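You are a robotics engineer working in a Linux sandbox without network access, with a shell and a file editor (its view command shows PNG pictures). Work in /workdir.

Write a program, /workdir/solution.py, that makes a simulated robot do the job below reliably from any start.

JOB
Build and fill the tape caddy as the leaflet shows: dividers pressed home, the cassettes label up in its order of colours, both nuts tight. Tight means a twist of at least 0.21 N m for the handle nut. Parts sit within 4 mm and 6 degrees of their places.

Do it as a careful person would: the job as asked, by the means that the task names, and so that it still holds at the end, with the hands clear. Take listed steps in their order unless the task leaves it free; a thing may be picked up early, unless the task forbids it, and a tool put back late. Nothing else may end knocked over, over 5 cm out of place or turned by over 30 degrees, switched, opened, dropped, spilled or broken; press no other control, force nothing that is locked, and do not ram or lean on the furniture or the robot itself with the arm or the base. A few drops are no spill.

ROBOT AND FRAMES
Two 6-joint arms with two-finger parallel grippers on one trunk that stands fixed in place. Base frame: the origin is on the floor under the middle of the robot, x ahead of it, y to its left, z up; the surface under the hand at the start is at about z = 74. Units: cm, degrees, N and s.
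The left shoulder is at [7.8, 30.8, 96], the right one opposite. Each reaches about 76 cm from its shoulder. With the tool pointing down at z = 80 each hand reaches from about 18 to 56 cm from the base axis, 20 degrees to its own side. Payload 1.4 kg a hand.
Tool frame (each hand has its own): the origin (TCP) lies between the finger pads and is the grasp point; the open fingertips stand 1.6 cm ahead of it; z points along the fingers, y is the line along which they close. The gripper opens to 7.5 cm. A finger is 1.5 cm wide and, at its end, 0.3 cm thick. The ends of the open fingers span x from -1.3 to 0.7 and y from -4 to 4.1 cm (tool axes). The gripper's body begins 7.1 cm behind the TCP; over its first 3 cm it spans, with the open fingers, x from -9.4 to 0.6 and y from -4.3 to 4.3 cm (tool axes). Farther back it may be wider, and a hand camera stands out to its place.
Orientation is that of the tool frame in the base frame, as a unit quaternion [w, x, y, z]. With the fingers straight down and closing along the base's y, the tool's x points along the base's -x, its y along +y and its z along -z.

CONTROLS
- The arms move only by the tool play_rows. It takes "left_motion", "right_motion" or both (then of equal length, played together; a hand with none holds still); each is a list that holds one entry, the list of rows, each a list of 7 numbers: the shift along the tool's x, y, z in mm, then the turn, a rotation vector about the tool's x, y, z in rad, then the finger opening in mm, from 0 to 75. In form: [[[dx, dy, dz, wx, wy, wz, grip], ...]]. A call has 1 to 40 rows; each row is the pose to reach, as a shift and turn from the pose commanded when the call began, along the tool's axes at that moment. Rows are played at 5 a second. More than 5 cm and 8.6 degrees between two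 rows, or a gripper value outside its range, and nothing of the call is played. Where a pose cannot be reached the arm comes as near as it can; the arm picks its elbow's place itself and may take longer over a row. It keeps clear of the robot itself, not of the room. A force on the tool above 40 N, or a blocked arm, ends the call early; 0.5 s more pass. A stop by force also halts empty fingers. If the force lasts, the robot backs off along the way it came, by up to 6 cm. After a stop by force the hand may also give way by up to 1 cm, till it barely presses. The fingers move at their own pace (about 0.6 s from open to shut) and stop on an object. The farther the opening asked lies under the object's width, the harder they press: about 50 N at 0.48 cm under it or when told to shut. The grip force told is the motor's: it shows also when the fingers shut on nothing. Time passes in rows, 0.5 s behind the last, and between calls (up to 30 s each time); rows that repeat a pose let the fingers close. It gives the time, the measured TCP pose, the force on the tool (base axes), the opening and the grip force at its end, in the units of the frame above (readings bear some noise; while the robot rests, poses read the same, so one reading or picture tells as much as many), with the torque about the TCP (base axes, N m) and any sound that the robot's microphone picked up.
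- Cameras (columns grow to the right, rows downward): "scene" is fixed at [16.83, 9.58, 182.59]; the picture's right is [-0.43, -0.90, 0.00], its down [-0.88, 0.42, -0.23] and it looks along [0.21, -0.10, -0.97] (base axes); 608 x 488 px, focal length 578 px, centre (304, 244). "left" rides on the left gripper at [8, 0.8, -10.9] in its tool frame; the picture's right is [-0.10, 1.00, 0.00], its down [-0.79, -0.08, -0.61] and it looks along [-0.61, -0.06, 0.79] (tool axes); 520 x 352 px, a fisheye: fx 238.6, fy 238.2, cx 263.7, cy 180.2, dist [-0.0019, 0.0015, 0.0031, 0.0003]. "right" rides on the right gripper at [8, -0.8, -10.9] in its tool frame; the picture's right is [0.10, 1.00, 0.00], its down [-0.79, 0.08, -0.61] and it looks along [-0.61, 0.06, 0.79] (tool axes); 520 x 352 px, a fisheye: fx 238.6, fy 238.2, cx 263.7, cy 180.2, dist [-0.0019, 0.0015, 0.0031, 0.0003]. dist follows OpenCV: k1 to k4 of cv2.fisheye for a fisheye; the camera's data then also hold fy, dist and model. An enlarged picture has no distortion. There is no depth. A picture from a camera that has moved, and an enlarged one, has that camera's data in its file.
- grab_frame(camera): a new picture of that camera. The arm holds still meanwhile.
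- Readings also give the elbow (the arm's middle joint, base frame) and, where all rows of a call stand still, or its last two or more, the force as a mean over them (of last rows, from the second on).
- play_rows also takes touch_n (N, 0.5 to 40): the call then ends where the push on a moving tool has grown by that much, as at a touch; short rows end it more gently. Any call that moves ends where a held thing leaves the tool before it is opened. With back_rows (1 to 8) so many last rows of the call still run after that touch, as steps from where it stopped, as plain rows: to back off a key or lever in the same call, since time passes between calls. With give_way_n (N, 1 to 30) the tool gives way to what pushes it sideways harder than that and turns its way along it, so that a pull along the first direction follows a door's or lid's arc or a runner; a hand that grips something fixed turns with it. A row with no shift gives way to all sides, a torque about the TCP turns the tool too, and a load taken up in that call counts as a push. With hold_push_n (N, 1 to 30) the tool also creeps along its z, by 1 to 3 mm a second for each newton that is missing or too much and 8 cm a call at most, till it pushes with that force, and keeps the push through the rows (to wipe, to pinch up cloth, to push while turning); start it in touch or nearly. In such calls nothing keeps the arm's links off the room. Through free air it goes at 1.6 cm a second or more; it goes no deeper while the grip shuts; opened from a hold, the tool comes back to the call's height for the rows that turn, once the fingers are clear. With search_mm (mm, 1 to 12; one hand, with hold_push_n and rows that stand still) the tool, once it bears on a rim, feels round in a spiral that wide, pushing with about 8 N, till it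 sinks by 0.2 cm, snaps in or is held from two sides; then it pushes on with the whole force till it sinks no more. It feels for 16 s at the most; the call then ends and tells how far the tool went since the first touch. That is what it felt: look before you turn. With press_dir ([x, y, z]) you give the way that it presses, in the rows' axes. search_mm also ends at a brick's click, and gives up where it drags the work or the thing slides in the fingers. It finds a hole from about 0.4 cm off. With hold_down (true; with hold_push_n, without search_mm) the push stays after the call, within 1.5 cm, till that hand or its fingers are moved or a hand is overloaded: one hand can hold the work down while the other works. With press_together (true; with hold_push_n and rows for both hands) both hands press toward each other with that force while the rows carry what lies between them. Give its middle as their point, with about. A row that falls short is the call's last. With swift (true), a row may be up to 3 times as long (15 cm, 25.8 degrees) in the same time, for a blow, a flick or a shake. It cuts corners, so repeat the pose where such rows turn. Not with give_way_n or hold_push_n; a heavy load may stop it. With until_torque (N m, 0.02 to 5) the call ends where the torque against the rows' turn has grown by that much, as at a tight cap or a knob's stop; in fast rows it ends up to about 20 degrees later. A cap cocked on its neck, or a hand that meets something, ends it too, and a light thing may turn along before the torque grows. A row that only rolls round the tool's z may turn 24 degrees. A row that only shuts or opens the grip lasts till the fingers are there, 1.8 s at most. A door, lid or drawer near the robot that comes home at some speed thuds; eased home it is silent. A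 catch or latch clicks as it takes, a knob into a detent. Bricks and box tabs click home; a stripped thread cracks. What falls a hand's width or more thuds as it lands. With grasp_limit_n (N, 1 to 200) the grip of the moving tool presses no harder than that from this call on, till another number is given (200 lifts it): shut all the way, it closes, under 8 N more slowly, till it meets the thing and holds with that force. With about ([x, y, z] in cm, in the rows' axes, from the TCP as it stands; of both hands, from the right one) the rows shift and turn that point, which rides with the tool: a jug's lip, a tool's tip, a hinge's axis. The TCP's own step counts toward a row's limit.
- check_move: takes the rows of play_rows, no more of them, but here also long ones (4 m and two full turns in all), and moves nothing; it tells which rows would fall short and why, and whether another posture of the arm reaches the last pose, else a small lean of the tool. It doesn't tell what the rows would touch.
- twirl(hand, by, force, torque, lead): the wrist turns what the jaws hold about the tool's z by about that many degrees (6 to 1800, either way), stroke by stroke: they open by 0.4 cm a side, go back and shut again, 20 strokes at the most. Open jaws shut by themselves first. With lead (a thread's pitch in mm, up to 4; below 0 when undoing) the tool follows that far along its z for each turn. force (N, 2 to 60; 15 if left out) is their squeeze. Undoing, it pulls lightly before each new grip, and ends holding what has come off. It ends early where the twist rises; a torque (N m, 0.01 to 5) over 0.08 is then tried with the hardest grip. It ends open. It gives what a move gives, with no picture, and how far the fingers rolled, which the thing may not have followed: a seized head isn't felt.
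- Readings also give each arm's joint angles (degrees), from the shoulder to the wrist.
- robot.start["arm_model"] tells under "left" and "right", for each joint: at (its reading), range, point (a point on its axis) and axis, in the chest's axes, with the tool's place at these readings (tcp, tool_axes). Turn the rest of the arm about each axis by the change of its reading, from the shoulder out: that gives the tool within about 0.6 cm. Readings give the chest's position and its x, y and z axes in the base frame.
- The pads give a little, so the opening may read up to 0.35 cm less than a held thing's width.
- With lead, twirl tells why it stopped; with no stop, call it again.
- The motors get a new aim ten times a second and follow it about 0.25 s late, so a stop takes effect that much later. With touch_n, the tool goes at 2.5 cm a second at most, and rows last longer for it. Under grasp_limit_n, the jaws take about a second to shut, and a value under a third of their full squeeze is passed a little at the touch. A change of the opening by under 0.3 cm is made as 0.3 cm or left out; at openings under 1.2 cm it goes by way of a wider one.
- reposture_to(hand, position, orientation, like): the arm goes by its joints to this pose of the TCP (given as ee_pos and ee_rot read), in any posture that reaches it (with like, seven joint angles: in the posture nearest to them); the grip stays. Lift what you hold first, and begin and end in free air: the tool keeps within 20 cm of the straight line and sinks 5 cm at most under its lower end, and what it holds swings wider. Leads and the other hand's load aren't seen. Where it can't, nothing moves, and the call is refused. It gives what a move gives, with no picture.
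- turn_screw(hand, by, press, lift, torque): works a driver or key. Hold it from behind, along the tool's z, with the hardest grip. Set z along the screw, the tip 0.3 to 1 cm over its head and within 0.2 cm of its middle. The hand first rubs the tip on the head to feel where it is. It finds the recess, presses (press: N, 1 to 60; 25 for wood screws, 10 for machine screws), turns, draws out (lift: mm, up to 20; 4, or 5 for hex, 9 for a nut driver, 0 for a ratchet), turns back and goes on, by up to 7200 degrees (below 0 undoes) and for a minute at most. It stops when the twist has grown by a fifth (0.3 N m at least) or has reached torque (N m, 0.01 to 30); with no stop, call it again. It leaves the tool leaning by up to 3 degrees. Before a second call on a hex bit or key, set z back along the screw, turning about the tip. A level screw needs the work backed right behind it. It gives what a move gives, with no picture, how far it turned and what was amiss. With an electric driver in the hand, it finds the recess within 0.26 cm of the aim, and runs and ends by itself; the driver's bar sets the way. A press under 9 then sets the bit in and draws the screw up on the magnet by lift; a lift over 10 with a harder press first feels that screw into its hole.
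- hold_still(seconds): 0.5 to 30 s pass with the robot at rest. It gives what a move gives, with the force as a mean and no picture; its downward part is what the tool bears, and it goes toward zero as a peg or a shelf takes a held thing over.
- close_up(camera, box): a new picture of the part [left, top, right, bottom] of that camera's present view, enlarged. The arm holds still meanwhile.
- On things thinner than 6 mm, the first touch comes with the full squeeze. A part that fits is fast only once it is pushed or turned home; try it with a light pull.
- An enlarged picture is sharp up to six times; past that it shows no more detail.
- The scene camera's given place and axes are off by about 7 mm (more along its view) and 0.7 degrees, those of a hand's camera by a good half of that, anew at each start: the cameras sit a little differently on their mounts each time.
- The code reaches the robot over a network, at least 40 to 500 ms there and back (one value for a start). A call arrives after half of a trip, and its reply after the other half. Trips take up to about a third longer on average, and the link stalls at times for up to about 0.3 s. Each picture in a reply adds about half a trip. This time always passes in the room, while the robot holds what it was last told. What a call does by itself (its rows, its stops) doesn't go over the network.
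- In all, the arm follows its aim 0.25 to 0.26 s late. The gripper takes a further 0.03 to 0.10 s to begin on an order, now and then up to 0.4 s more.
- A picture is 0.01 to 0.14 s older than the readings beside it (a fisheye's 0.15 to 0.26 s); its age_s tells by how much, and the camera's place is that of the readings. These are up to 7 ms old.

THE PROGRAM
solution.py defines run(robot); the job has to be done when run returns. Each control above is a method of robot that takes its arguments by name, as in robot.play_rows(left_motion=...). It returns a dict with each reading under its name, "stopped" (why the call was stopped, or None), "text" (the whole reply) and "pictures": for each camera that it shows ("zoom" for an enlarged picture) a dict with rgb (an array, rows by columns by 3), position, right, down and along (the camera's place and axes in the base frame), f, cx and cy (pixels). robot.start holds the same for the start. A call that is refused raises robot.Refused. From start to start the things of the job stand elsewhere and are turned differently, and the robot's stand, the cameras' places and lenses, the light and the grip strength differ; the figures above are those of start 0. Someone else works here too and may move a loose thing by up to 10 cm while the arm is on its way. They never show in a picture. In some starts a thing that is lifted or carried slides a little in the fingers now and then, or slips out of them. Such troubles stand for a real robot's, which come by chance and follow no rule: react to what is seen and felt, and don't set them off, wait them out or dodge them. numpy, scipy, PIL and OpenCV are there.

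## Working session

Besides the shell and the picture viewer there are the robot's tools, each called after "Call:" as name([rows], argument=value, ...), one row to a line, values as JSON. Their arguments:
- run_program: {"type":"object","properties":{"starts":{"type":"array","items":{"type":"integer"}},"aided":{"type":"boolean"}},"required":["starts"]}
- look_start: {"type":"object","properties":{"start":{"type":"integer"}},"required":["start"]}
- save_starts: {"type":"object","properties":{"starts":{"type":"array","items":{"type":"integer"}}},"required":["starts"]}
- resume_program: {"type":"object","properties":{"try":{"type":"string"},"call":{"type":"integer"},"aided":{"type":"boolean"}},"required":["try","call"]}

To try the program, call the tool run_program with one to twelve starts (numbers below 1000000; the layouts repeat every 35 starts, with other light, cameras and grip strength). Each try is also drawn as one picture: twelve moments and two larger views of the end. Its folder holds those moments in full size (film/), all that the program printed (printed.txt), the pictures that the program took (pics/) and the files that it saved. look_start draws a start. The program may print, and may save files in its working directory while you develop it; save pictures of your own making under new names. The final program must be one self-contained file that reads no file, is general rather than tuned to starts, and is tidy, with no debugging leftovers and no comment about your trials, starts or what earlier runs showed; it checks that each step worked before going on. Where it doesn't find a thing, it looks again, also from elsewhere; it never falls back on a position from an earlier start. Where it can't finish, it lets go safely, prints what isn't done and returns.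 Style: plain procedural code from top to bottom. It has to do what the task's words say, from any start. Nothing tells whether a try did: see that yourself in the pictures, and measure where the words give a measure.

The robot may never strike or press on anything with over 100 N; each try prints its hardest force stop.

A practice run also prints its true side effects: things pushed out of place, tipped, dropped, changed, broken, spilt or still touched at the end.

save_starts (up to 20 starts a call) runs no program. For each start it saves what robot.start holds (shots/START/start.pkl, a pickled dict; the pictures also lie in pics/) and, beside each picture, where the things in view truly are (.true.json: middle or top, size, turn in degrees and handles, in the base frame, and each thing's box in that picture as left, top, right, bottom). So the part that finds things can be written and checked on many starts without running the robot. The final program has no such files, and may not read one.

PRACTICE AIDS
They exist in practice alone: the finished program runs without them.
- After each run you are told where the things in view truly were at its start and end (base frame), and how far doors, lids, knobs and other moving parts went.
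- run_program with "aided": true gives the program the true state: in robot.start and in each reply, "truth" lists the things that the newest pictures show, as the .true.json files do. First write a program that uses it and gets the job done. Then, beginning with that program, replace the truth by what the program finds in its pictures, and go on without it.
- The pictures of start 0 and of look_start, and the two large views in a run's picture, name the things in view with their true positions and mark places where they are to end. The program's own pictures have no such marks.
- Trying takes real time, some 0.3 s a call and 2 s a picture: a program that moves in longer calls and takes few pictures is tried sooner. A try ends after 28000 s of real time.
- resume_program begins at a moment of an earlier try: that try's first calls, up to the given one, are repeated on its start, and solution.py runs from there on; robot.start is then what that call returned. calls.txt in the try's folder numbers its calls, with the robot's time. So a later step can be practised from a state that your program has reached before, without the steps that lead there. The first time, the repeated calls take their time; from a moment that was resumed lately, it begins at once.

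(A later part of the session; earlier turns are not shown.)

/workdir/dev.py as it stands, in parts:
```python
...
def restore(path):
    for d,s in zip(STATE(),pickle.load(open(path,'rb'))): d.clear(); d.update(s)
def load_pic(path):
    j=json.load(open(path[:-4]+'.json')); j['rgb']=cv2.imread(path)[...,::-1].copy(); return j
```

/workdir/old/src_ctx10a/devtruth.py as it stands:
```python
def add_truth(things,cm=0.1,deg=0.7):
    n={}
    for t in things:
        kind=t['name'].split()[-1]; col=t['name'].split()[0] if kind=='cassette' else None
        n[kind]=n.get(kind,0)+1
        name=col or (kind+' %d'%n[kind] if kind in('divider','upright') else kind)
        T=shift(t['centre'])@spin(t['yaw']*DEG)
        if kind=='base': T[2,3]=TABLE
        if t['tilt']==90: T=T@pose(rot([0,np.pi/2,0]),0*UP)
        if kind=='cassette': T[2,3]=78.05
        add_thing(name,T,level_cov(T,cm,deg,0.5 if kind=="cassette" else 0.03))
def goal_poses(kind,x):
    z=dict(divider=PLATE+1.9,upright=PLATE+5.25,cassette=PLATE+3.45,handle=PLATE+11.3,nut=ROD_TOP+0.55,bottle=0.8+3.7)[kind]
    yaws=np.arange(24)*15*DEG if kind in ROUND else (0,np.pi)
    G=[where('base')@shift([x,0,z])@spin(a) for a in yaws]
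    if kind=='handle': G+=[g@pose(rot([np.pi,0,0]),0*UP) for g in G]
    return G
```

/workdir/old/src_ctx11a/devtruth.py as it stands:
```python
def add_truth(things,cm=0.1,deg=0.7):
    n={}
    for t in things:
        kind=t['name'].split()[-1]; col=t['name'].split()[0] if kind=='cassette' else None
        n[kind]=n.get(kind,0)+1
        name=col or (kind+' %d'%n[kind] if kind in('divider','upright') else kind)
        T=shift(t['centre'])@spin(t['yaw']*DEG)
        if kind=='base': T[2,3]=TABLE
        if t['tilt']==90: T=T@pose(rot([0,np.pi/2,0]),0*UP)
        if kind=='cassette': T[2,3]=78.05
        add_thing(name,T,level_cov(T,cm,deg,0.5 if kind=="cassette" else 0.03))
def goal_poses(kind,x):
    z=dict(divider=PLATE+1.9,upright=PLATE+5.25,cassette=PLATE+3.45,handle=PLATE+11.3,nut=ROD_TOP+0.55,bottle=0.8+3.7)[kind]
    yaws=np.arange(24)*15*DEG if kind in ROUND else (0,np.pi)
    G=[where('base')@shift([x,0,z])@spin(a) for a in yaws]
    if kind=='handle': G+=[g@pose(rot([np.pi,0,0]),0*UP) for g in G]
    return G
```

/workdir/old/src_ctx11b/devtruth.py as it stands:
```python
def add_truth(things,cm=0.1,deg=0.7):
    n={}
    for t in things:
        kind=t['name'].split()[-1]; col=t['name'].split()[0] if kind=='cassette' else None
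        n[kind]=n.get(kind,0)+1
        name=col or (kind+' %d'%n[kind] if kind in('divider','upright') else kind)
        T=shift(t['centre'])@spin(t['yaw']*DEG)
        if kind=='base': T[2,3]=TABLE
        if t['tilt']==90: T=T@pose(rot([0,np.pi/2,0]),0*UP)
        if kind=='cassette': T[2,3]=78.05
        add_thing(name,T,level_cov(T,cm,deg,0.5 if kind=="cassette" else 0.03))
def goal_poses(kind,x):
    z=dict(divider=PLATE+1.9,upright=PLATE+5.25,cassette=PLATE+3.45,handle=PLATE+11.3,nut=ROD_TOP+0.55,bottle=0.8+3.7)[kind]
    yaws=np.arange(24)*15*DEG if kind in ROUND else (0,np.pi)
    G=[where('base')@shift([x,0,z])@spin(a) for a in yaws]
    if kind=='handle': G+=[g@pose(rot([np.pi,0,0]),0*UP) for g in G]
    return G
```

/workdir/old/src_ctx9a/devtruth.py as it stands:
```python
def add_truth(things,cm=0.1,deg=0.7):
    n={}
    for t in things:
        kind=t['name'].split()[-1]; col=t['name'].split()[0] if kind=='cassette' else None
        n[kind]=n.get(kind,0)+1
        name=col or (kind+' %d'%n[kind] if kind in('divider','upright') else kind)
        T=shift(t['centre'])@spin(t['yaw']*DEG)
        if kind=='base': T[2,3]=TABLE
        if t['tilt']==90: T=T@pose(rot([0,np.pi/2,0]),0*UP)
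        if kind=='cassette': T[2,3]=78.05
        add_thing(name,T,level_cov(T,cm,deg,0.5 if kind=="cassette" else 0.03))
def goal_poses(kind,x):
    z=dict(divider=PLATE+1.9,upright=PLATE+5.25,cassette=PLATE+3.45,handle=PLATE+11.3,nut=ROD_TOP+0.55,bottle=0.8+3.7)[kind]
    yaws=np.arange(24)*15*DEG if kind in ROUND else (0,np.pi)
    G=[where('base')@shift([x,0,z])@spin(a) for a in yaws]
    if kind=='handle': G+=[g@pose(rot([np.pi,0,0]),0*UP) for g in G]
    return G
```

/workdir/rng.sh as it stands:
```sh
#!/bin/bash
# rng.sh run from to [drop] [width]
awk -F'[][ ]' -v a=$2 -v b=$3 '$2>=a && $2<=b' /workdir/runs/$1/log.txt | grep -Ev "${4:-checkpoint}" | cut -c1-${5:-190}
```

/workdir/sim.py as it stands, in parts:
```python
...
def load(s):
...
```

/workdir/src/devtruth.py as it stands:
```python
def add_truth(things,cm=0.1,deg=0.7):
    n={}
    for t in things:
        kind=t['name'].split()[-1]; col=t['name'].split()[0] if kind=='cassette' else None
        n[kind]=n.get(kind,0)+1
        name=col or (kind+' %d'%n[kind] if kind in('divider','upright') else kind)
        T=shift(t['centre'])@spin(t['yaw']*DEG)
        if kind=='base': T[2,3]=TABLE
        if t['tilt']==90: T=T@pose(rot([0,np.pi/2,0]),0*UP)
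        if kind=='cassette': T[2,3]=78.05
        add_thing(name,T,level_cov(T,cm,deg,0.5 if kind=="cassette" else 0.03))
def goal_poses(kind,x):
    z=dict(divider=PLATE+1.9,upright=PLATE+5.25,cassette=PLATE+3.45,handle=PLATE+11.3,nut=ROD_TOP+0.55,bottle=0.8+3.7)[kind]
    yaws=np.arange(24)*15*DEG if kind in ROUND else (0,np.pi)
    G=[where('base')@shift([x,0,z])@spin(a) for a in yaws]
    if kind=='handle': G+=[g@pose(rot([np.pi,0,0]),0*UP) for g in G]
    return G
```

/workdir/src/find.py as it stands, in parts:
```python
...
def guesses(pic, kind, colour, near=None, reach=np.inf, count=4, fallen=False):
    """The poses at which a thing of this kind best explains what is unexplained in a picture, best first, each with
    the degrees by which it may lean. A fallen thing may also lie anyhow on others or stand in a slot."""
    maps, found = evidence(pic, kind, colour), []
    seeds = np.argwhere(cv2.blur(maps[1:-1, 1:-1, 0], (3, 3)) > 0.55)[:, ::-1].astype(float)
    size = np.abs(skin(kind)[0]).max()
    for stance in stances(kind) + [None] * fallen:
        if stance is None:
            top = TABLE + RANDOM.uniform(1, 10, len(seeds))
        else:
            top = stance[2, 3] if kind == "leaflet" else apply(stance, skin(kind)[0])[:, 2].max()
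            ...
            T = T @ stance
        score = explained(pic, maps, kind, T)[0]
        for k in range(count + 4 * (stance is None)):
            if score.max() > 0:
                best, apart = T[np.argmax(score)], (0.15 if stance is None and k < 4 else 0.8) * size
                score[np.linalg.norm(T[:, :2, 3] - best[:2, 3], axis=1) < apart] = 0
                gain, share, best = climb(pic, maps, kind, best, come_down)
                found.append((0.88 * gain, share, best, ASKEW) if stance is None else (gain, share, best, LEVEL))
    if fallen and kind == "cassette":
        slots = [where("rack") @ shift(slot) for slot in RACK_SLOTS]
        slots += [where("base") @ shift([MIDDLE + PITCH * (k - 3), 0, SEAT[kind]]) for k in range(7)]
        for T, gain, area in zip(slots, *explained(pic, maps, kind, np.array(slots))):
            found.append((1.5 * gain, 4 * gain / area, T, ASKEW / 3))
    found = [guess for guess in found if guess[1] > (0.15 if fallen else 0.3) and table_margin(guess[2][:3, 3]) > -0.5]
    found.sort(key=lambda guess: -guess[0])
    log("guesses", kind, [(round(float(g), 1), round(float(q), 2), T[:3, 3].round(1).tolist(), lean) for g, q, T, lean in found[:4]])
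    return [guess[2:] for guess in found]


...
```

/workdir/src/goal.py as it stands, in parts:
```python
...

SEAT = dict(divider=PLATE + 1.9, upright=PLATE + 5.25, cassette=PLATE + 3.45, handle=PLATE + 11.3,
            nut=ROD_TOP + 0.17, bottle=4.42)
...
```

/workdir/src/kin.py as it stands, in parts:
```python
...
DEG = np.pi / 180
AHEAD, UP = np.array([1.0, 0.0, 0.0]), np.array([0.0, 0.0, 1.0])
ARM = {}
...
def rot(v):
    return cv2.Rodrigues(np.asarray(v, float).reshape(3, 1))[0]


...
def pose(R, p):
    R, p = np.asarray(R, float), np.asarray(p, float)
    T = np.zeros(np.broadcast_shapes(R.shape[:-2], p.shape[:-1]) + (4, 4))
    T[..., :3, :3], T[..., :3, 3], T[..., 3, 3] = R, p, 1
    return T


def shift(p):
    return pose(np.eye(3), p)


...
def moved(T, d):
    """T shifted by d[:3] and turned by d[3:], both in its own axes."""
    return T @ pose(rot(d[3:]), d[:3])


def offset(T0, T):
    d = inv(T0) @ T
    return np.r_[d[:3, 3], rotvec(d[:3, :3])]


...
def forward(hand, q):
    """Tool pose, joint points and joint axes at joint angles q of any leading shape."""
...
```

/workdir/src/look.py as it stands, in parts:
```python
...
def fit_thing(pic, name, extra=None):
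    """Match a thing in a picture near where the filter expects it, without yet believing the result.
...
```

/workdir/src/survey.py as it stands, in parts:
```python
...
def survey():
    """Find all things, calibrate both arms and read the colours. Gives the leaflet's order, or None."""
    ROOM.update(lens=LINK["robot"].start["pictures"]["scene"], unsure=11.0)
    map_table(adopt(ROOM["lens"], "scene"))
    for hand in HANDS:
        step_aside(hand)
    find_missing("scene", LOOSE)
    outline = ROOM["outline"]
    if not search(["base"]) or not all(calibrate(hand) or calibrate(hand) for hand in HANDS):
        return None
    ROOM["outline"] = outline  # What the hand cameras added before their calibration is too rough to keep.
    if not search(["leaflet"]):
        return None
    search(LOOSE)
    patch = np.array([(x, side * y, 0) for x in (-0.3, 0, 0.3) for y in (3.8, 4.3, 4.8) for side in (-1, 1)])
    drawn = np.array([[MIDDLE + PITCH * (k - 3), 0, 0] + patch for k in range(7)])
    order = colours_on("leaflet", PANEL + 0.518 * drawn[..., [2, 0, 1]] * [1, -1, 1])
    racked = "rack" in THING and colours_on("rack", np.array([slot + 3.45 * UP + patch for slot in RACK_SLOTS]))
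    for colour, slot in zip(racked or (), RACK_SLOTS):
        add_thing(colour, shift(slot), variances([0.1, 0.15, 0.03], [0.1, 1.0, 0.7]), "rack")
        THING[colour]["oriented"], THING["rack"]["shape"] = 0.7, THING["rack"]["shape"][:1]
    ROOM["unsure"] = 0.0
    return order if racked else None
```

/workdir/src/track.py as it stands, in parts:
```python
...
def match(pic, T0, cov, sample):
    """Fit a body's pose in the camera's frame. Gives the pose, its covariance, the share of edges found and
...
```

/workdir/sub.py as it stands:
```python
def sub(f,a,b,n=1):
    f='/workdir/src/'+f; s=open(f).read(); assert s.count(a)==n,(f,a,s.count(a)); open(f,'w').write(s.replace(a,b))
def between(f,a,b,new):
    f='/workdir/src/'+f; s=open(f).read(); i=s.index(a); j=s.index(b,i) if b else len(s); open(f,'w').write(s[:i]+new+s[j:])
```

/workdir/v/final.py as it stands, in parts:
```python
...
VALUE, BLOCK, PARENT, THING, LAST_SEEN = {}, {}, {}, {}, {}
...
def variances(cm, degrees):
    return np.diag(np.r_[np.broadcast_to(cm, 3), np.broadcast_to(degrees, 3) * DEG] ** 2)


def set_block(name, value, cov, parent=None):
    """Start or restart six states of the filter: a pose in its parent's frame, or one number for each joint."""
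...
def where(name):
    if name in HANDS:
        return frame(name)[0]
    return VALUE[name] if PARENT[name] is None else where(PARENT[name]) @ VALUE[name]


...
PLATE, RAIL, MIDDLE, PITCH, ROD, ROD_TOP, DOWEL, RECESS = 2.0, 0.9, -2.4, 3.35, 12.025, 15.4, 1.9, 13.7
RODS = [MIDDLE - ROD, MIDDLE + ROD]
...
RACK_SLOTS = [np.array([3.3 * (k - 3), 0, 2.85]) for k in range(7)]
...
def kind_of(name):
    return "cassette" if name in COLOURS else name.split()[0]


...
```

```bash
cd /workdir && cp -r src old/src_ctx12a && cat > e1.py <<'EOF'
from sub import *
sub('goal.py','''SEAT = dict(divider''','''SEATS_AT = dict(divider=[MIDDLE + PITCH * (k - 2.5) for k in range(6)], upright=RODS, handle=[MIDDLE], nut=RODS,
                cassette=[MIDDLE + PITCH * (k - 3) for k in range(7)], bottle=[RECESS])
SEAT = dict(divider''')
sub('find.py','''    if fallen and kind == "cassette":
        slots = [where("rack") @ shift(slot) for slot in RACK_SLOTS]
        slots += [where("base") @ shift([MIDDLE + PITCH * (k - 3), 0, SEAT[kind]]) for k in range(7)]
''','''    if fallen:
        proud = dict(divider=(0.3, 1.1), upright=(0, 1.1)).get(kind, [0])
        slots = [where("base") @ shift([x, 0, SEAT[kind] + z]) for x in SEATS_AT[kind] for z in proud]
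        slots += [where("rack") @ shift(slot) for slot in RACK_SLOTS if kind == "cassette"]
''')
sub('find.py','may also lie anyhow on others or stand in a slot."""','may also lie anyhow on others or stand in a seat."""')
sub('survey.py','''[[MIDDLE + PITCH * (k - 3), 0, 0] + patch for k in range(7)]''','''[[x, 0, 0] + patch for x in SEATS_AT["cassette"]]''')
EOF
python e1.py; cat dev.py | head -60; ls runs/036_start41/pics | sed -n 60,100p | tr '\n' ' '; cat src/plan.py
```

```text
import sys,pickle,json,os,time
MODS='kin state cam shapes parts track look find move plan goal survey act fit screw drag job'.split()+os.environ.get('MORE','').split()
for _m in MODS:
    exec(compile(open(f'/workdir/src/{_m}.py').read(),f'/workdir/src/{_m}.py','exec'))
np.set_printoptions(precision=3,suppress=True,linewidth=200)
def shot(s): return pickle.load(open(f'/workdir/shots/{s}/start.pkl','rb'))
def bgr(pic,scale=1): return cv2.resize(np.ascontiguousarray(pic['rgb'][...,::-1]),None,fx=scale,fy=scale,interpolation=cv2.INTER_CUBIC if scale>=1 else cv2.INTER_AREA)
def dots(im,uv,scale=1,col=(0,0,255),r=14):
    for u in uv: cv2.circle(im,(int(((u[0]+.5)*scale-.5)*16),int(((u[1]+.5)*scale-.5)*16)),r,col,-1,cv2.LINE_AA,4)
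    return im
def draw(pic,names=None,scale=1,im=None,col=(0,0,255),step=7.0):
    if im is None: im=bgr(pic,scale)
    for n in names or THING:
        T=relative(pic['camera']+' camera',n)[0]
        m=edge_samples(pic,T,THING[n]['shape'],surroundings(pic,[n]),step)
        dots(im,project(pic,apply(T,m['X'])),scale,col)
    return im
def sheet(ims,out,cols=4):
    h=max(i.shape[0] for i in ims); w=max(i.shape[1] for i in ims)
    ims=[np.pad(i,((0,h-i.shape[0]),(0,w-i.shape[1]),(0,0))) for i in ims]
    while len(ims)%cols: ims.append(ims[0]*0)
    cv2.imwrite(out,np.vstack([np.hstack(ims[i:i+cols]) for i in range(0,len(ims),cols)]))
def truth_of(s):
    out=[]
    for c in ('scene','right','left'):
        for t in json.load(open(f'/workdir/shots/{s}/pics/000_{c}.true.json'))['things']:
            if not any(t['centre']==o['centre'] for o in out): out.append(t)
    return out
exec(open('/workdir/src/devtruth.py').read())
def load_state(path='/workdir/v/state0.pkl'):
    for d,s in zip((VALUE,BLOCK,PARENT,THING,FILTER,ARM),pickle.load(open(path,'rb'))): d.clear(); d.update(s)
def sync(l):
    for h in HANDS: note_joints(h,inverse(h,read_pose(l['r'],h))[0]); ARM[h]['gap']=l['r'][h+'_finger_gap']
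    return adopt(l['pic'],l['cam'])
def all_points(pic,T,shape,step=12.0):
    P=[]
    for Ts,s in spread_out(shape,T):
        if s['edges']:
            for p,t in outline(s,inv(Ts)[:3,3],step*np.linalg.norm(Ts[:3,3])/pic['f']): P.append(apply(Ts,p))
    return np.vstack(P)
def fit_geometry(views,g,names,rounds=(10,8,6,5,4,3,3),sd=0.3):
    from scipy.spatial import cKDTree
    for reach in rounds:
        H=np.eye(len(names))/sd**2; b=np.zeros(len(names)); store=[]; allm=[]
        for v in views:
            pic,T=v['pic'],v['T']; make=lambda g:part_shape(v['kind'],v['colour'],g)
            m=edge_samples(pic,T,make(g),v['others'],12.0)
            if len(m['X'])<6: store.append(None); continue
            found,trust,J=edge_offsets(pic,T,m,reach)
            P=apply(T,m['X']); K=[]
            for n in names:
                Q=all_points(pic,T,make({**g,n:g[n]+1e-3})); d,i=cKDTree(Q).query(P)
                k=np.sum((project(pic,Q[i])-project(pic,P))*m['across'],1)/1e-3; k[d>0.02]=0; K.append(k)
            K=np.array(K).T
            w=trust/(1+(found/(0.4*reach))**2)**2/3
            pr=np.linalg.inv(v['cov'])
            A=J.T@(J*w[:,None])+pr; Bm=J.T@(K*w[:,None]); a=J.T@(w*found)-pr@offset(v['T0'],T)
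            H+=K.T@(K*w[:,None])-Bm.T@np.linalg.solve(A,Bm); b+=K.T@(w*found)-Bm.T@np.linalg.solve(A,a)
            store.append((A,Bm,a)); allm.append(found[trust>0.3])
        d=np.linalg.solve(H,b)
053_zoom.png 054_zoom.json 054_zoom.png 057_zoom.json 057_zoom.png 058_zoom.json 058_zoom.png 061_zoom.json 061_zoom.png 062_right.json 062_right.png 064_zoom.json 064_zoom.png 069_zoom.json 069_zoom.png 073_zoom.json 073_zoom.png 077_zoom.json 077_zoom.png 079_zoom.json 079_zoom.png 091_zoom.json 091_zoom.png 092_zoom.json 092_zoom.png 095_zoom.json 095_zoom.png 096_zoom.json 096_zoom.png 098_zoom.json 098_zoom.png 1001_left.json 1001_left.png 1002_zoom.json 1002_zoom.png 1003_zoom.json 1003_zoom.png 1004_zoom.json 1004_zoom.png 1005_zoom.json 1005_zoom.png 

# ---------------------------------------------------------------- choosing grasps and regrasps

PAD = np.array([(x, 0, z, 0) for z in np.arange(1.45, -1.6, -0.3)
                for x in np.arange(0.45, -0.7 - 0.85 * (1.6 - z), -0.3)])
PICK_PATH = [shift(h * UP) for h in (0, 1.5, 3.5)]


@lru_cache(None)
def grasps(kind):
    """Tool poses in a part's frame, with the width to grip and a cost for each."""
    half, found, angles = np.array(SIZE[kind]) / 2, [], np.arange(72) * 5 * DEG
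    palm = np.array([(x, 0, -5.6, 0) for x in range(-9, 2)])
    for i in ([1] if kind in ROUND else np.flatnonzero(half < 3.5)):
        plane = [(i + 1) % 3, (i + 2) % 3]
        face = dict(nut=np.array([0.5, 0.7]), bottle=np.array([1.5, 0.7])).get(kind, half[plane])
        spots = [np.linspace(-1, 1, min(2 * int(h / 1.6) + 3, 9)) * (h - min(0.9, 0.5 * h)) for h in face]
        spots = dict(nut=[(0, 0.15, 0.3, 0.5, -0.15, -0.3, -0.45, -0.62), (-0.4, -0.2, 0, 0.2, 0.4)],
                     bottle=[(-0.8, 0, 0.7), (0,)]).get(kind, spots)
        for sign in ((1,) if kind in ROUND else (1, -1)):
            R = np.zeros((72, 3, 3))
            R[:, i, 1], R[:, plane, 2] = sign, np.column_stack([np.cos(angles), np.sin(angles)])
            R[:, :, 0] = np.cross(R[:, :, 1], R[:, :, 2])
            for centre in np.stack(np.meshgrid(*spots), -1).reshape(-1, 2) @ np.eye(3)[plane]:
                T = pose(R, centre - R[:, :, 2])
                pads = place_balls(T, PAD)[..., :3]
                inside = (np.abs(pads[..., plane]) < face).all(-1)
                area = 0.09 * inside.sum(1)
                middle = (pads * inside[..., None]).sum(1) / np.maximum(inside.sum(1), 1)[:, None]
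                cost = 0.35 / np.maximum(area, 0.3) + 0.03 * np.linalg.norm(middle, axis=1) + 0.25 * (area > 5)
                cost += 0.6 * (half[i] > 3.2) + (1.5 * np.abs(middle[:, 0]) if kind in ROUND else 0)
                ok = (area > 0.55) & (box_gap(place_balls(T, palm)[..., :3], np.eye(4), half).min(1) > 0.3)
                if kind == "nut":
                    ok, T = ok & (centre[2] * R[:, 2, 2] <= 0), up(0.25) @ T
                found += [(g, 2 * half[i], c) for g, c in zip(T[ok], cost[ok])]
    return tuple(np.array(v) for v in zip(*found))


def opening_for(kind, width):
    return np.minimum(width + (0.9 if kind == "cassette" else 1.4), 7.5)


@lru_cache(None)
def rests(kind):
    """The ways a part may be put down on the table: its pose, a cost for how easily it tips or rolls, and the grasps
    that keep the fingers level and the gripper off the table."""
    half, G, found = np.array(SIZE[kind]) / 2, grasps(kind)[0], []
    turns = [(0, 0, 0), (0, 90, 0), (0, -90, 0), (180, 0, 0), (90, 0, 0), (-90, 0, 0)]
    for R in [rot(np.radians(turn)) for turn in turns[:dict(bottle=3, nut=4).get(kind, 6)]]:
        extent = np.abs(R) @ half
        T = pose(R, UP * (TABLE + extent[2]))
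        ok = (np.abs((T @ G)[:, 2, 1]) < 0.1) & ((T @ G)[:, 2, 2] < 0.1)
        ok[ok] = clearance(place_balls(T @ G[ok], hand_balls("left", 3.0)), []) > 0.17
        if extent[2] / extent[:2].min() < 6.5:
            found.append((T, 0.04 * extent[2] / extent[:2].min() + 0.4 * (kind in ROUND and abs(R[2, 2]) < 0.5), ok))
    return found


def reach_cost(hand, T, path):
    """A cost for tool poses from the room in the arm's joints along a path; infinite where there is none."""
    room = np.min([solve(hand, step @ T)[1] for step in path], 0)
    cost = 0.5 * np.clip(1 - room / 16, 0, 1) ** 2 + 0.15 * (1 + T[..., 2, 2]) + 0.6 * (room < 4)
    return np.where(room > 1.5, cost, np.inf)


def crowd_cost(hand, T, opening, path, boxes):
    """A cost for tool poses from how near the gripper and the arm come to other things along a path."""
    gap = np.full(len(T), 1.5)
    for step in path:
        for width in np.unique(opening):
            some = np.flatnonzero((opening == width) & (gap > 0.17))
            there = step @ T[some]
            balls = [place_balls(there, hand_balls(hand, width)), arm_balls(hand, solve(hand, there)[0])[..., :5, :]]
            gap[some] = np.minimum(gap[some], clearance(np.concatenate(balls, -2), boxes, 1.5))
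    return np.where(gap > 0.17, 0.25 * (1 - gap / 1.5) + 0.06 / np.maximum(gap, 0.1), np.inf)


def can_pick(name, boxes):
    """Whether either hand could pick a part up from between these boxes."""
    kind = THING[name]["kind"]
    G, width, _ = grasps(kind)
    for turn in range(0, 360, 15 if kind in ROUND else 360):
        T = where(name) @ spin(turn * DEG) @ G
        for hand in HANDS:
            some = (np.abs(T[:, 2, 1]) < 0.5) & (T[:, 2, 2] < 0.25) & (reach_cost(hand, T, PICK_PATH[::2]) < 0.7)
            if np.any(crowd_cost(hand, T[some], opening_for(kind, width[some]), PICK_PATH, boxes) < 0.45):
                return True
    return False


def free_spots(kind, boxes, count):
    """Places on the table, spread out, with the most room round them."""
    x, y = np.meshgrid(np.arange(24, 62, 1.5), np.arange(-48, 48, 1.5))
    P = np.column_stack([x.ravel(), y.ravel(), np.full(x.size, TABLE + 0.5)])
    room = np.min([box_gap(P, T, half) for T, half in boxes], 0)
    near, far = np.sort([np.hypot(*(P - ARM[hand]["foot"])[:, :2].T) for hand in HANDS], 0)
    need = min(max(SIZE[kind][:2]) / 2, 5)
    score = np.minimum(room, 11) - 0.4 * np.maximum(near - 42, 0) - 0.04 * np.maximum(far - 48, 0)
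    score[(room < need + 1.5) | (table_margin(P) < need + 2)] = -np.inf
    spots = []
    for k in range(count):
        best = np.argmax(score - 0.5 * np.maximum(far - 48, 0) * (k % 3 == 1))
        if np.isfinite(score[best]):
            spots.append(P[best] * [1, 1, 0])
            score -= 6 * np.exp(-np.sum((P - P[best]) ** 2, 1) / 7.0 ** 2)
            score[best] = -np.inf
    return spots


def table_poses(kind, boxes, count):
    """Poses in which a part could be put down: (pose, cost, usable grasps, number of the place)."""
    found = []
    for spot in free_spots(kind, boxes, count):
        near = [(T, half) for T, half in boxes if box_gap(spot + TABLE * UP, T, half) < max(SIZE[kind]) + 2]
        for rest, toll, usable in rests(kind):
            T = shift(spot) @ spin(np.arange(0, 360, 20) * DEG) @ rest
            P = place_balls(T, part_balls(kind))[..., :3]
            room = np.min([table_margin(P).min(1)] + [box_gap(P, *block).min(1) for block in near], 0)
            found += [(t, toll, usable, len(found) + k * (kind not in ROUND or abs(rest[2, 2]) < 0.5))
                      for k, t in enumerate(T[room > 1.3])]
    return found


def plan_transfer(name, goals, path, liking=None, without=(), spots=9, whim=0.0):
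    """The cheapest chain of picks and puts that brings a part to one of the goal poses, where the hand follows
    the path. Gives a list of steps (hand, pose picked at, grasp, width, pose put at)."""
    kind, holder = THING[name]["kind"], PARENT[name]
    boxes, (G, width, own) = obstacles([name, *without]), grasps(kind)
    own = own + whim * RANDOM.random(len(own))
    starts = [where(name) @ spin(a * DEG) for a in range(0, 360, 15 if kind in ROUND else 360)]
    if holder in HANDS:
        G, width, own = np.r_[G, [inv(VALUE[name])]], np.r_[width, THING[name]["width"]], np.r_[own, 0]
        starts = starts[:1]
    places, n = starts + list(goals), len(G)
    ends, group = len(places), [0] * len(starts) + [1] * len(goals)

    def costs(T, some, steps):
        return np.concatenate([reach_cost(hand, T @ G[some], steps) + own[some] + 0.5 for hand in HANDS], -1)

    def check(k, columns, row):
        """Add to a place's costs what its surroundings ask."""
        for h, hand in enumerate(HANDS):
            some = np.flatnonzero((columns // n == h) & np.isfinite(row))
            g, at_goal = columns[some] % n, group[k] == 1
            row[some] += crowd_cost(hand, places[k] @ G[g], opening_for(kind, width[g]),
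                                    path if at_goal else PICK_PATH, boxes)
            row[some] += liking(places[k], G[g]) if liking and at_goal else 0

    def cheapest(M):
        at, trail, best = np.where(np.equal(group, 0), 0.0, np.inf), [], (np.inf, [])
        for _ in range(4):
            picked = (at[:, None] + M).min(0)
            placed = (picked + M).min(1)
            trail.append((at, picked, placed))
            k = np.argmin(np.where(np.equal(group, 1), placed, np.inf))
            if group[k] == 1 and placed[k] < best[0]:
                best = (placed[k], [])
                for step in range(len(trail) - 1, -1, -1):
                    g = np.argmin(trail[step][1] + M[k])
                    source = np.argmin(trail[step][0] + M[:, g])
                    best[1].insert(0, (source, g, k))
                    k = np.argmin(np.where(np.equal(group, group[source]), trail[step - 1][2], np.inf))
            at = np.full(max(group) + 1, np.inf)
            np.minimum.at(at, group, placed)
            at[:2] = np.inf
            at = at[group]
            if at.min() + 1.4 > best[0]:
                break
        return best

    columns, M = np.arange(2 * n), np.full((ends, 2 * n), np.inf, np.float32)
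    for k, T in enumerate(places):
        some = np.flatnonzero((np.abs((T @ G)[:, 2, 1]) < 0.5) & ((T @ G)[:, 2, 2] < 0.25))
        if k == 0 and holder in HANDS:
            M[0, HANDS.index(holder) * n + n - 1] = 0
            continue
        if group[k] and not spots:
            some = some[np.isfinite(M[:len(starts)].min(0).reshape(2, n).min(0)[some])]
        M[k, np.r_[some, some + n]] = costs(T, some, path if group[k] else PICK_PATH[::2])
        check(k, columns, M[k])
    total, chain = cheapest(M)
    first, last = M[:len(starts)].min(0), M[len(starts):].min(0)
    if total > 3.4 and spots and np.isfinite(first.min() + last.min()):
        staged, rng = table_poses(kind, boxes, spots), np.random.default_rng(0)
        usable = {id(u): np.r_[u, True][:n] for _, _, u, _ in staged}
        wanted = np.zeros(n, bool)
        for u in usable.values():
            for cost in (*first.reshape(2, n), *last.reshape(2, n), own):
                order = np.argsort(np.where(u, cost + 0.4 * rng.random(n), np.inf))[:22]
                wanted[order[np.isfinite(cost[order])]] = True
        some = np.flatnonzero(wanted | (first.reshape(2, n).min(0) == 0))
        columns = np.r_[some, some + n]
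        M = np.vstack([M[:, columns], np.full((len(staged), len(columns)), np.inf, np.float32)])
        places, group = places + [p[0] for p in staged], group + [2 + p[3] for p in staged]
        for key, u in usable.items():
            rows, inner = np.flatnonzero([id(p[2]) == key for p in staged]), np.flatnonzero(u[some])
            T = np.array(places)[ends + rows, None]
            cost = costs(T, some[inner], PICK_PATH[::2]) + staged[rows[0]][1] + 0.15
            cost[np.tile((np.abs((T @ G[some[inner]])[..., 2, 1]) > 0.35), 2)] = np.inf
            M[np.ix_(ends + rows, np.r_[inner, inner + len(some)])] = cost
        checked = set(range(ends))
        while True:
            total, chain = cheapest(M)
            doubtful = {k for step in chain for k in step[::2]} - checked
            if not doubtful:
                break
            for k in doubtful:
                check(k, columns, M[k])
            checked |= doubtful
            if len(checked) > ends + 250:
                M[[k not in checked for k in range(len(M))]] = np.inf
    log("COST", total)
    return [(HANDS[columns[g] // n], places[a], G[columns[g] % n], width[columns[g] % n], places[b])
            for a, g, b in chain]
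```

View /workdir/v/m.jpg

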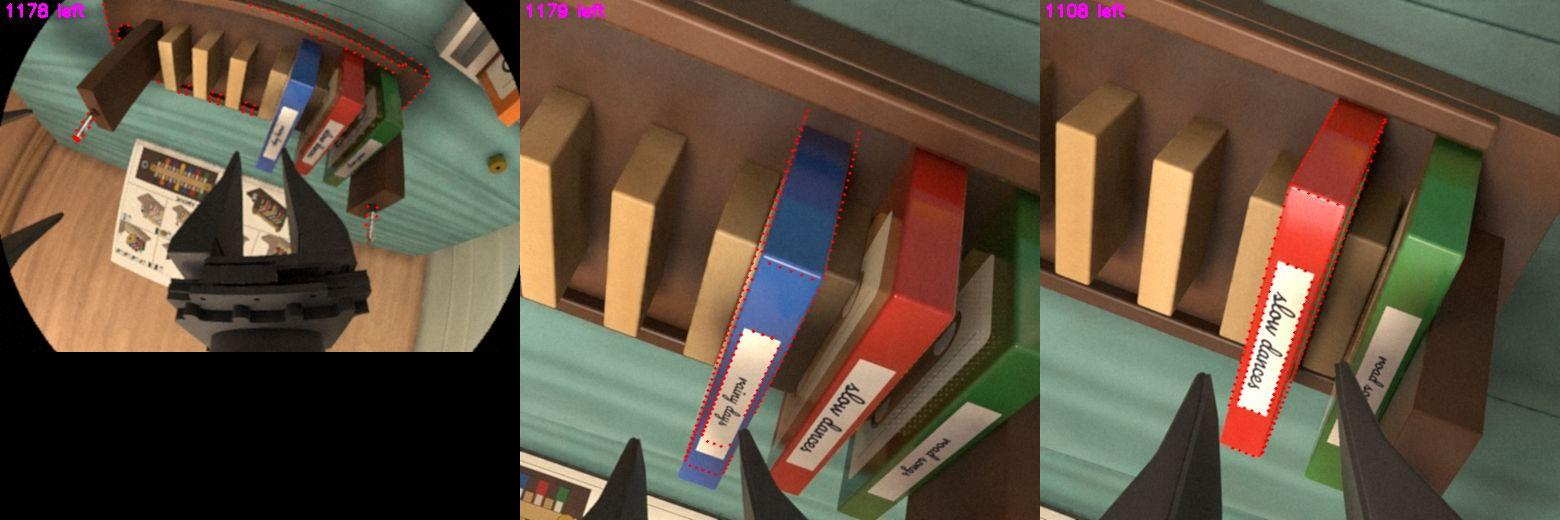

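```bash
cd /workdir && ./rng.sh 036_start37 1150 1180 "checkpoint|track scene" | head -70; cat src/track.py
```

```text
[1150 1658s 177] sink -0.0692 [ 2.1 -1.2 -1.5] [ 0.16  0.27 39.39 -0.14 -0.25 -0.  ]
[1151 1659s 177] sink -0.102 [-1.5  0.8 -1. ] [ 0.14  0.94 36.26 -0.05 -0.13 -0.03]
[1152 1660s 177] sink -0.224 [ 0.4 -0.2 -0.5] [-0.48  0.77 32.19  0.04  0.09 -0.08]
[1153 1662s 177] sink -0.0833 [ 2.6 -0.8 -0.6] [-0.93 -0.34 20.64 -0.11  0.09 -0.07]
[1154 1664s 177] sink -0.149 [ 1.7  0.1 -1.1] [ 0.03  0.21 14.28  0.12 -0.01 -0.05]
[1155 1665s 177] sink -0.00824 [-2.5 -0.3 -1.5] [-0.89 -1.12 12.75 -0.11 -0.02 -0.05]
[1156 1665s 177] track left base share 0.915 118 surprise 1.98 [ 0.07  0.04  0.    0.08 -0.08 -0.07] 
[1157 1665s 177] track left base share 0.826 46 surprise 14.3 [-0.03 -0.13 -0.09 -0.27  0.06 -0.05] 
[1157 1665s 177] track left divider 5 share 0.625 24 surprise 0.817 [-0.02  0.   -0.01  0.02 -0.04  0.01] 
[1157 1665s 177] track left divider 6 share 0.938 48 surprise 2.13 [-0.01  0.01 -0.01 -0.17  0.03  0.11] 
[1157 1665s 177] track left blue share 0.858 120 surprise 34.9 [-0.   -0.08  0.14  0.03 -0.09 -0.21] 
[1157 1665s 177] sighted left doubt 0.026 [ 0.03 -0.18  1.4  -0.19 -0.32 -0.15]
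[1159 1665s 177] sighted scene doubt 0.057 [ 0.04  0.02  1.14  0.4  -0.42 -0.13]
[1161 1669s 177] track right base share 0.882 68 surprise 4.04 [ 0.19  0.1  -0.04 -0.03 -0.11 -0.2 ] 
[1162 1669s 177] track right base share 0.908 76 surprise 3.43 [-0.01 -0.    0.05  0.07  0.04  0.07] 
[1162 1669s 178] track right divider 5 share 0.917 36 surprise 1.59 [ 0.03  0.02  0.01  0.01  0.03 -0.05] 
[1162 1669s 178] track right blue share 0.895 76 surprise 28.1 [ 0.07 -0.1   0.19 -0.44 -0.22  0.25] 
[1162 1669s 178] sighted right doubt 0.039 [ 0.01 -0.04  1.37  0.02 -0.58 -0.04]
[1167 1675s 178] settled 5 0.103 [-2.5  1.  -0.4]
[1168 1676s 178] sink -0.175 [ 2.4 -0.4 -0.7] [-0.11  1.89  8.59  0.07 -0.01  0.06]
[1169 1677s 178] sink 0.0341 [ 0.1 -1.   2. ] [-1.15 -1.21  7.83 -0.02 -0.15 -0.03]
[1170 1678s 178] sink 0.0239 [ 0.7 -1.   3.7] [ 0.01 -2.65  5.03 -0.47  0.11  0.15]
[1171 1680s 178] sink 0.212 [ 1.6 -1.1  2.3] [ 0.61 -2.36  4.15 -0.58  0.13  0.27]
[1172 1681s 178] sink 0.339 [ 0.5 -0.4  2.8] [-0.36 -1.07  2.63 -0.46 -0.08 -0.15]
[1173 1682s 178] sink 0.506 [-0.9  1.6  6.1] [ 0.32 -0.65  1.28 -0.35 -0.05 -0.04]
[1176 1687s 178] FITTED blue 0 [ 0.27 -0.25  1.61 -0.12 -0.01  0.01]
[1178 1689s 178] track left base share 0.883 77 surprise 1.14 [-0.05  0.02 -0.03 -0.   -0.    0.18] 
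[1179 1689s 178] track left blue share 0.774 168 surprise 0.747 [-0.05 -0.07  0.08  0.51  0.17  0.1 ] 
[1179 1689s 178] inspected blue left True 0.759
[1179 1689s 178] DONE blue
[1180 1689s 179] COST 2.04
[1180 1689s 179] PLAN yellow 0 [('left', 1.7, [55.4, 12.4, 79.5])]


# ---------------------------------------------------------------- matching a model's edges to a picture

def expected_colour(solids, index, normal, directions, upward):
    """Log colours of what rays meet; rays that meet no solid and point down meet the table."""
    paints = np.array([PAINT.get(s["paint"], (np.nan,) * 3) for _, s in solids] + [PAINT["table"]], float)[index]
    paints[(index < 0) & (directions @ upward > -0.2)] = np.nan
    shade = np.where(index < 0, 1.0, np.clip(normal @ upward, -0.3, 1))[:, None]
    return np.log(paints * (np.array([0.52, 0.58, 0.6]) * (1 - shade) + shade) + 8)


def edge_samples(pic, T, shape, others, step=14.0):
    """The visible edge points of a body at T in the camera's frame, with the colour step to expect at each."""
    own = spread_out(shape, T)
    P, tangent, edge = [np.zeros((0, 3))], [np.zeros((0, 3))], [np.zeros(0, int)]
    for Ts, s in own:
        if s["edges"]:
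            for p, t in outline(s, inv(Ts)[:3, 3], step * np.linalg.norm(Ts[:3, 3]) / pic["f"]):
                P.append(apply(Ts, p))
                tangent.append(t @ Ts[:3, :3].T)
                edge.append(np.full(len(p), len(edge)))
    P, tangent, edge = np.vstack(P), np.vstack(tangent), np.concatenate(edge)
    uv = project(pic, P)
    along = unit(project(pic, P + 0.01 * tangent) - uv)
    keep = (P[:, 2] > 2) & in_view(pic, uv, 3)
    P, uv, along, edge = P[keep], uv[keep], along[keep], edge[keep]
    across = along[:, ::-1] * [1, -1]
    solids, n, dist = own + others, len(P), np.linalg.norm(P, axis=1)
    side = across * (1.2 + 0.04 * pic["f"] / dist)[:, None]
    directions = rays(pic, np.vstack([uv + side, uv - side, uv]))
    depth, index, normal = cast(np.zeros(3), directions, solids)
    robot = np.array([s["paint"] == "robot" for _, s in solids] + [False])[index] & (depth < np.tile(dist, 3) + 1.5)
    colour = expected_colour(solids, index, normal, directions, pic["up"])
    mine = (index >= 0) & (index < len(own))
    a, b = slice(0, n), slice(n, 2 * n)
    keep = (depth[2 * n:] > dist - 0.3 - 2 * dist / pic["f"]) & (mine[a] | mine[b]) & ~robot[a] & ~robot[b]
    change = colour[a] - colour[b]
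    change += 1.5 * (change - change.mean(1, keepdims=True))
    size = np.linalg.norm(change, axis=1)
    keep &= ~((size < 0.05) & (np.sum(normal[a] * normal[b], 1) > 0.9))
    known = size > 0.25
    change = np.where(known[:, None], change / (size[:, None] + 1e-9), 0.0)
    return dict(X=apply(inv(T), P[keep]), across=across[keep], change=change[keep], known=known[keep],
                edge=edge[keep], dist=dist[keep])


def pixel_rates(pic, T, X):
    """Pixels of body points and how they move with the body's six degrees of freedom."""
    uv = project(pic, apply(T, X))
    return uv, np.stack([(project(pic, apply(moved(T, d), X)) - uv) / 1e-4 for d in np.eye(6) * 1e-4], -1)


def step_strength(step, m):
    """How strongly relative colour steps (samples, places, rgb) look like the expected ones."""
    step = 2.5 * step - 0.5 * (step[..., :1] + step[..., 1:2] + step[..., 2:])
    signed = np.einsum("nkc,nc->nk", step, m["change"].astype(np.float32))
    return np.where(m["known"][:, None], signed, 0.7 * np.sqrt(np.einsum("nkc,nkc->nk", step, step)))


def coarse_match(pic, T, cov, sample):
    """Search the poses that cov allows for the one whose edges fit best, from blurred to sharp."""
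    root, rng = np.linalg.cholesky(cov + 1e-12 * np.eye(6)), np.random.default_rng(0)
    T0, centre, width = T, np.zeros(6), 1.15 * np.eye(6)
    for _ in range(9):
        T = moved(T0, root @ centre)
        m = sample(T, 22.0)
        if len(m["X"]) < 4:
            return T
        some = rng.permutation(len(m["X"]))[:130]
        m = {k: v[some] for k, v in m.items()}
        uv, J = pixel_rates(pic, T, m["X"])
        draws = rng.standard_normal((600, 6)) @ width.T
        draws[0] = 0
        slide = (J @ root).astype(np.float32) @ draws.T.astype(np.float32)
        scatter = np.median(np.linalg.norm(slide[:, :, :60], axis=1))
        if scatter < 2.2:
            return T
        sigma = 2.0 ** np.clip(np.round(np.log2(scatter / 4)), 0, 3)
        at, side = uv[:, None] + slide.transpose(0, 2, 1), 1.3 * sigma * m["across"][:, None]
        a, b = pick_pixels(smooth(pic, sigma), at + side), pick_pixels(smooth(pic, sigma), at - side)
        score = 60 * np.tanh(step_strength(2 * (a - b) / (a + b + 16), m) / 0.45).mean(0)
        best = draws[np.argsort(0.5 * np.sum((centre + draws) ** 2, 1) - score)[:14]]
        lead = 0.6 * best[0] + 0.4 * best[:4].mean(0)
        centre = centre + lead
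        width = np.linalg.cholesky(0.55 * (best - lead).T @ (best - lead) / len(best) + 0.15 * width @ width.T)
    return moved(T0, root @ centre)


def edge_offsets(pic, T, m, reach):
    """How far across each edge sample the picture's edge lies, and how much it is to be trusted."""
    uv, J = pixel_rates(pic, T, m["X"])
    t = np.arange(-reach - 1.5, reach + 1.6, 0.5)
    along = m["across"][:, ::-1] * [-1, 1]
    at = uv[:, None] + t[:, None] * m["across"][:, None]
    profile = sum(pick_pixels(smooth(pic, 0.8), at + k * along[:, None]) for k in (-1.5, 0, 1.5)) / 3
    strength = step_strength((profile[:, 4:] - profile[:, :-4]) / (profile.mean(1, keepdims=True) + 12), m)
    t, left, mid, right = t[3:-3], strength[:, :-2], strength[:, 1:-1], strength[:, 2:]
    peak = (mid >= left) & (mid > right) & (mid > 0.035)
    k = np.argmax(np.where(peak, np.sqrt(np.abs(mid)) * np.exp(-0.5 * (t / (0.7 * reach)) ** 2), 0), 1)
    i = np.arange(len(uv))
    bend = left[i, k] - 2 * mid[i, k] + right[i, k] - 1e-9
    found = t[k] + 0.25 * np.clip((left[i, k] - right[i, k]) / bend, -1, 1)
    trust = np.where(peak[i, k], np.clip(mid[i, k] / 0.15, 0, 1), 0.0)
    return found, trust, np.einsum("nc,ncd->nd", m["across"], J)


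def match(pic, T0, cov, sample):
    """Fit a body's pose in the camera's frame. Gives the pose, its covariance, the share of edges found and
    their number. sample(T, step) gives the body's edge points."""
    T = coarse_match(pic, T0, cov, sample)
    prior = np.linalg.inv(cov + 1e-12 * np.eye(6))
    for reach in (7.0, 4.5, 3.0):
        m = sample(T, 12.0)
        if len(m["X"]) < 4:
            return T0, cov, 0.0, 0
        found, trust, J = edge_offsets(pic, T, m, reach)
        noise = np.hypot(0.35, 0.015 * pic["f"] / m["dist"])
        weight = trust / np.maximum(np.bincount(m["edge"])[m["edge"]] / 3, 1) / noise ** 2
        d = np.zeros(6)
        for scale in (0.5, 0.35, 0.25, 0.2, 0.2):
            w = weight / (1 + ((found - J @ d) / np.maximum(scale * reach, 1.3 * noise)) ** 2) ** 2
            info = prior + J.T @ (J * w[:, None])
            d = np.linalg.solve(info, J.T @ (w * found) - prior @ offset(T0, T))
        T = moved(T, d)
    return T, np.linalg.inv(info), np.mean((np.abs(found - J @ d) < 0.6 + 1.8 * noise) & (trust > 0.3)), len(found)
```

```bash
cd /workdir && sed -n 60,200p dev.py; cat runs/036_start37/pics/1179_zoom.json | head -30; ls runs | tail -50 | tr '\n' ' '; df -h . | tail -1
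```

```text
        d=np.linalg.solve(H,b)
        for n,x in zip(names,d): g[n]+=x
        for v,s in zip(views,store):
            if s is not None: v['T']=moved(v['T'],np.linalg.solve(s[0],s[2]-s[1]@d))
    print('mad %.2f'%np.median(np.abs(np.concatenate(allm))),' '.join('%s=%.3f(%.3f)'%(n,g[n],s) for n,s in zip(names,np.sqrt(np.diag(np.linalg.inv(H))))))
    return g
def view_of(pic,n):
    T,H,cov=relative(pic['camera']+' camera',n)
    return dict(pic=pic,T=T,T0=T,cov=cov+variances(0.01,0.03),others=surroundings(pic,[n]),kind=THING[n]['kind'],colour=THING[n]['colour'],name=n)
def survey(s,run='012'):
    d=pickle.load(open(f'/workdir/runs/{run}_start{s}/survey.pkl','rb')); THING.clear(); start_filter(d['start']); return d['pics']
def enter(l):
    for h in HANDS: note_joints(h,l['joints'][h])
    return l['pic']

def log(*w): print(*[('%.3g'%x if isinstance(x,float) else x) for x in w])
def fake_zoom(pics):
    def snap(camera,points=None,border=8):
        if points is None: return pics[0]
        P=apply(inv(where(camera+' camera')),points)
        inside=[p for p in pics[1:] if in_view(p,project(p,P),1).all()]
        return dict(inside[0] if inside else pics[0])
    return snap
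STATE=lambda:(VALUE,BLOCK,PARENT,THING,FILTER,ARM,ROOM,LAST_SEEN)
def restore(path):
    for d,s in zip(STATE(),pickle.load(open(path,'rb'))): d.clear(); d.update(s)
def load_pic(path):
    j=json.load(open(path[:-4]+'.json')); j['rgb']=cv2.imread(path)[...,::-1].copy(); return j
024_start5 024_start6 024_start7 024_start8 024_start9 025_start0 026_start10 026_start12 026_start13 026_start3 027_start14 027_start15 027_start16 027_start3 028_start11 028_start2 029_start11 029_start16 029_start17 029_start2 030_start2 031_start36 031_start39 031_start40 031_start43 031_start53 031_start54 034_start35 034_start36 034_start39 034_start45 034_start53 034_start79 035_start35 035_start36 035_start39 035_start45 035_start53 036_start37 036_start38 036_start41 036_start42 036_start44 036_start46 036_start47 036_start48 036_start49 036_start50 036_start51 036_start52 /dev/vda        252G   12G   70G  14% /cat: runs/036_start37/pics/1179_zoom.json: No such file or directory
```

```bash
cd /workdir && ls runs/036_start37/pics | grep -E "^11[78]" | tr '\n' ' '; ls runs/036_start37/pics | wc -l; ls runs/036_start37/pics | sort -n | tail -3; sed -n 1175,1185p runs/036_start37/calls.txt | cut -c1-150; ls runs/036_start37 | grep state | tr '\n' ' '; sed -n 1,30p t87.py
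```

```text
1171_left.json 1171_left.png 1172_zoom.json 1172_zoom.png 1173_zoom.json 1173_zoom.png 1175_zoom.json 1175_zoom.png 1176_zoom.json 1176_zoom.png 1178_zoom.json 1178_zoom.png 1182_zoom.json 1182_zoom.png 1185_zoom.json 1185_zoom.png 1189_zoom.json 1189_zoom.png 1312
2102_right.png
2103_zoom.json
2103_zoom.png
1175 1684.6 s play_rows
1176 1686.7 s play_rows
1177 1689.2 s play_rows
1178 1689.3 s grab_frame
1179 1689.6 s close_up
1180 1690.0 s close_up
1181 1693.0 s play_rows
1182 1693.1 s close_up
1183 1693.6 s grab_frame
1184 1695.8 s play_rows
1185 1696.0 s close_up
state0064.pkl state0341.pkl state0416.pkl state0497.pkl state0498.pkl state0568.pkl state0638.pkl state0830.pkl state0886.pkl state0976.pkl state1033.pkl state1108.pkl state1179.pkl state1254.pkl state1316.pkl state1371.pkl state1434.pkl state1488.pkl state1734.pkl state1980.pkl state2028.pkl state2030.pkl # guess-stage benchmark: rank and share of the right guesses
exec(open('t84.py').read().split("if __name__")[0])
LAST=[]
def log(*w):
    if w[0]=='guesses': LAST[:]=w[2]
src=open('src/find.py').read().replace('for g, q, T, lean in found[:4]','for g, q, T, lean in found'); exec(src[src.index('def guesses'):src.index('def suppose')])
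NAMES=dict(base='caddy base',rack='yellow cassette',handle='caddy handle',bottle='head cleaner bottle',upright='caddy upright',divider='tape divider')
kinds=os.environ.get('K',' '.join(NAMES)).split()
for s in map(int,sys.argv[1:]):
    pic=begin(s); find_in(pic,'leaflet'); out=[] if 'leaflet' in THING else ['NO LEAFLET']
    things=json.load(open(f'shots/{s}/pics/000_scene.true.json'))['things']
    for kind in kinds:
        true=[t for t in things if t['name']==NAMES[kind] and 'box' in t]
        guesses(pic,kind,kind,count=8 if kind=='divider' else 4); res=[]
        uv=[project(pic,apply(inv(where('scene camera')),np.array(g[2]))) for g in LAST]
        hit=set()
        for t in true:
            P=apply(inv(where('scene camera')),np.array(t['centre'])+np.array([(x,y,0) for x in(-1,0,1) for y in(-1,0,1)])*dict(base=[5,13,0],rack=[5,10,0],handle=[1,10,0]).get(kind,[3,3,0]))
            if np.mean((cast(0*UP,unit(P),surroundings(pic))[0]>np.linalg.norm(P,axis=1))&in_view(pic,project(pic,P),0))<0.95: continue
            k=[i for i,g in enumerate(LAST) if np.linalg.norm(np.subtract(g[2],t['centre'])[:2])<5]
            res.append('%d:%.2f'%(k[0],LAST[k[0]][1]) if k else 'MISS')
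        if kind=='divider' and res and 'MISS' not in res: res=['%d min %.2f'%(len(res),min(float(r.split(':')[1]) for r in res))]
        if res: out.append(kind[:3]+' '+','.join(res))
    print(s,' | '.join(out),flush=True)
```

```bash
cd /workdir && cat > t90.py <<'EOF'
# inspection benchmark
exec(open('dev.py').read())
import glob,re
def log(*w): pass
def pic_for(run,n,cam):
    C=forward(cam,ARM[cam]['joints'])[0]@ARM[cam]['mount']; best=None
    for k in range(n+3,max(n-140,0),-1):
        for fmt in ('%03d','%d'):
            f=f'{run}/pics/{fmt%k}_zoom.json'
            if os.path.exists(f):
                j=json.load(open(f))
                if np.linalg.norm(np.array(j['position'])-C[:3,3])<0.12: return dict(load_pic(f[:-5]+'.png'),camera=cam),k
    return None,None
def cases(pattern):
    for run in sorted(glob.glob('runs/'+pattern)):
        if not os.path.exists(run+'/log.txt'): continue
        for l in open(run+'/log.txt'):
            m=re.match(r'\[(\d+) .*inspected (.+) (left|right) (\w+) ([\d.]+)',l)
            if m and os.path.exists(run+'/state%04d.pkl'%int(m[1])):
                restore(run+'/state%04d.pkl'%int(m[1])); pic,k=pic_for(run,int(m[1]),m[3])
                if pic is not None: yield run,int(m[1]),m[2],float(m[5]),pic
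if __name__=='__main__':
  for run,n,name,old,pic in cases(sys.argv[1]):
    if kind_of(name)!='cassette': continue
    seat=THING[name]['seat']; out=[]
    for s in (0,1,-1):
        T=seat@shift([0,0.1*s,0.45*abs(s)])@pose(rot([s*4.7*DEG,0,0]),0*UP)
        set_block(name,T,variances([0.08,0.3 if s else 0.12,0.2],[2,2,1]),'base')
        f=fit_thing(pic,name); d=offset(seat,moved(T,f['change']))
        out.append('%.2f/%d [%5.2f %5.2f %4.1f]'%(f['share'],f['count'],d[1],d[2],d[3]/DEG))
    print(run[5:],n,name[:3],old,' | '.join(out),flush=True)
EOF
export OMP_NUM_THREADS=1 OPENBLAS_NUM_THREADS=1; python t90.py '036_start3[78]'
```

```text
(no output)
```

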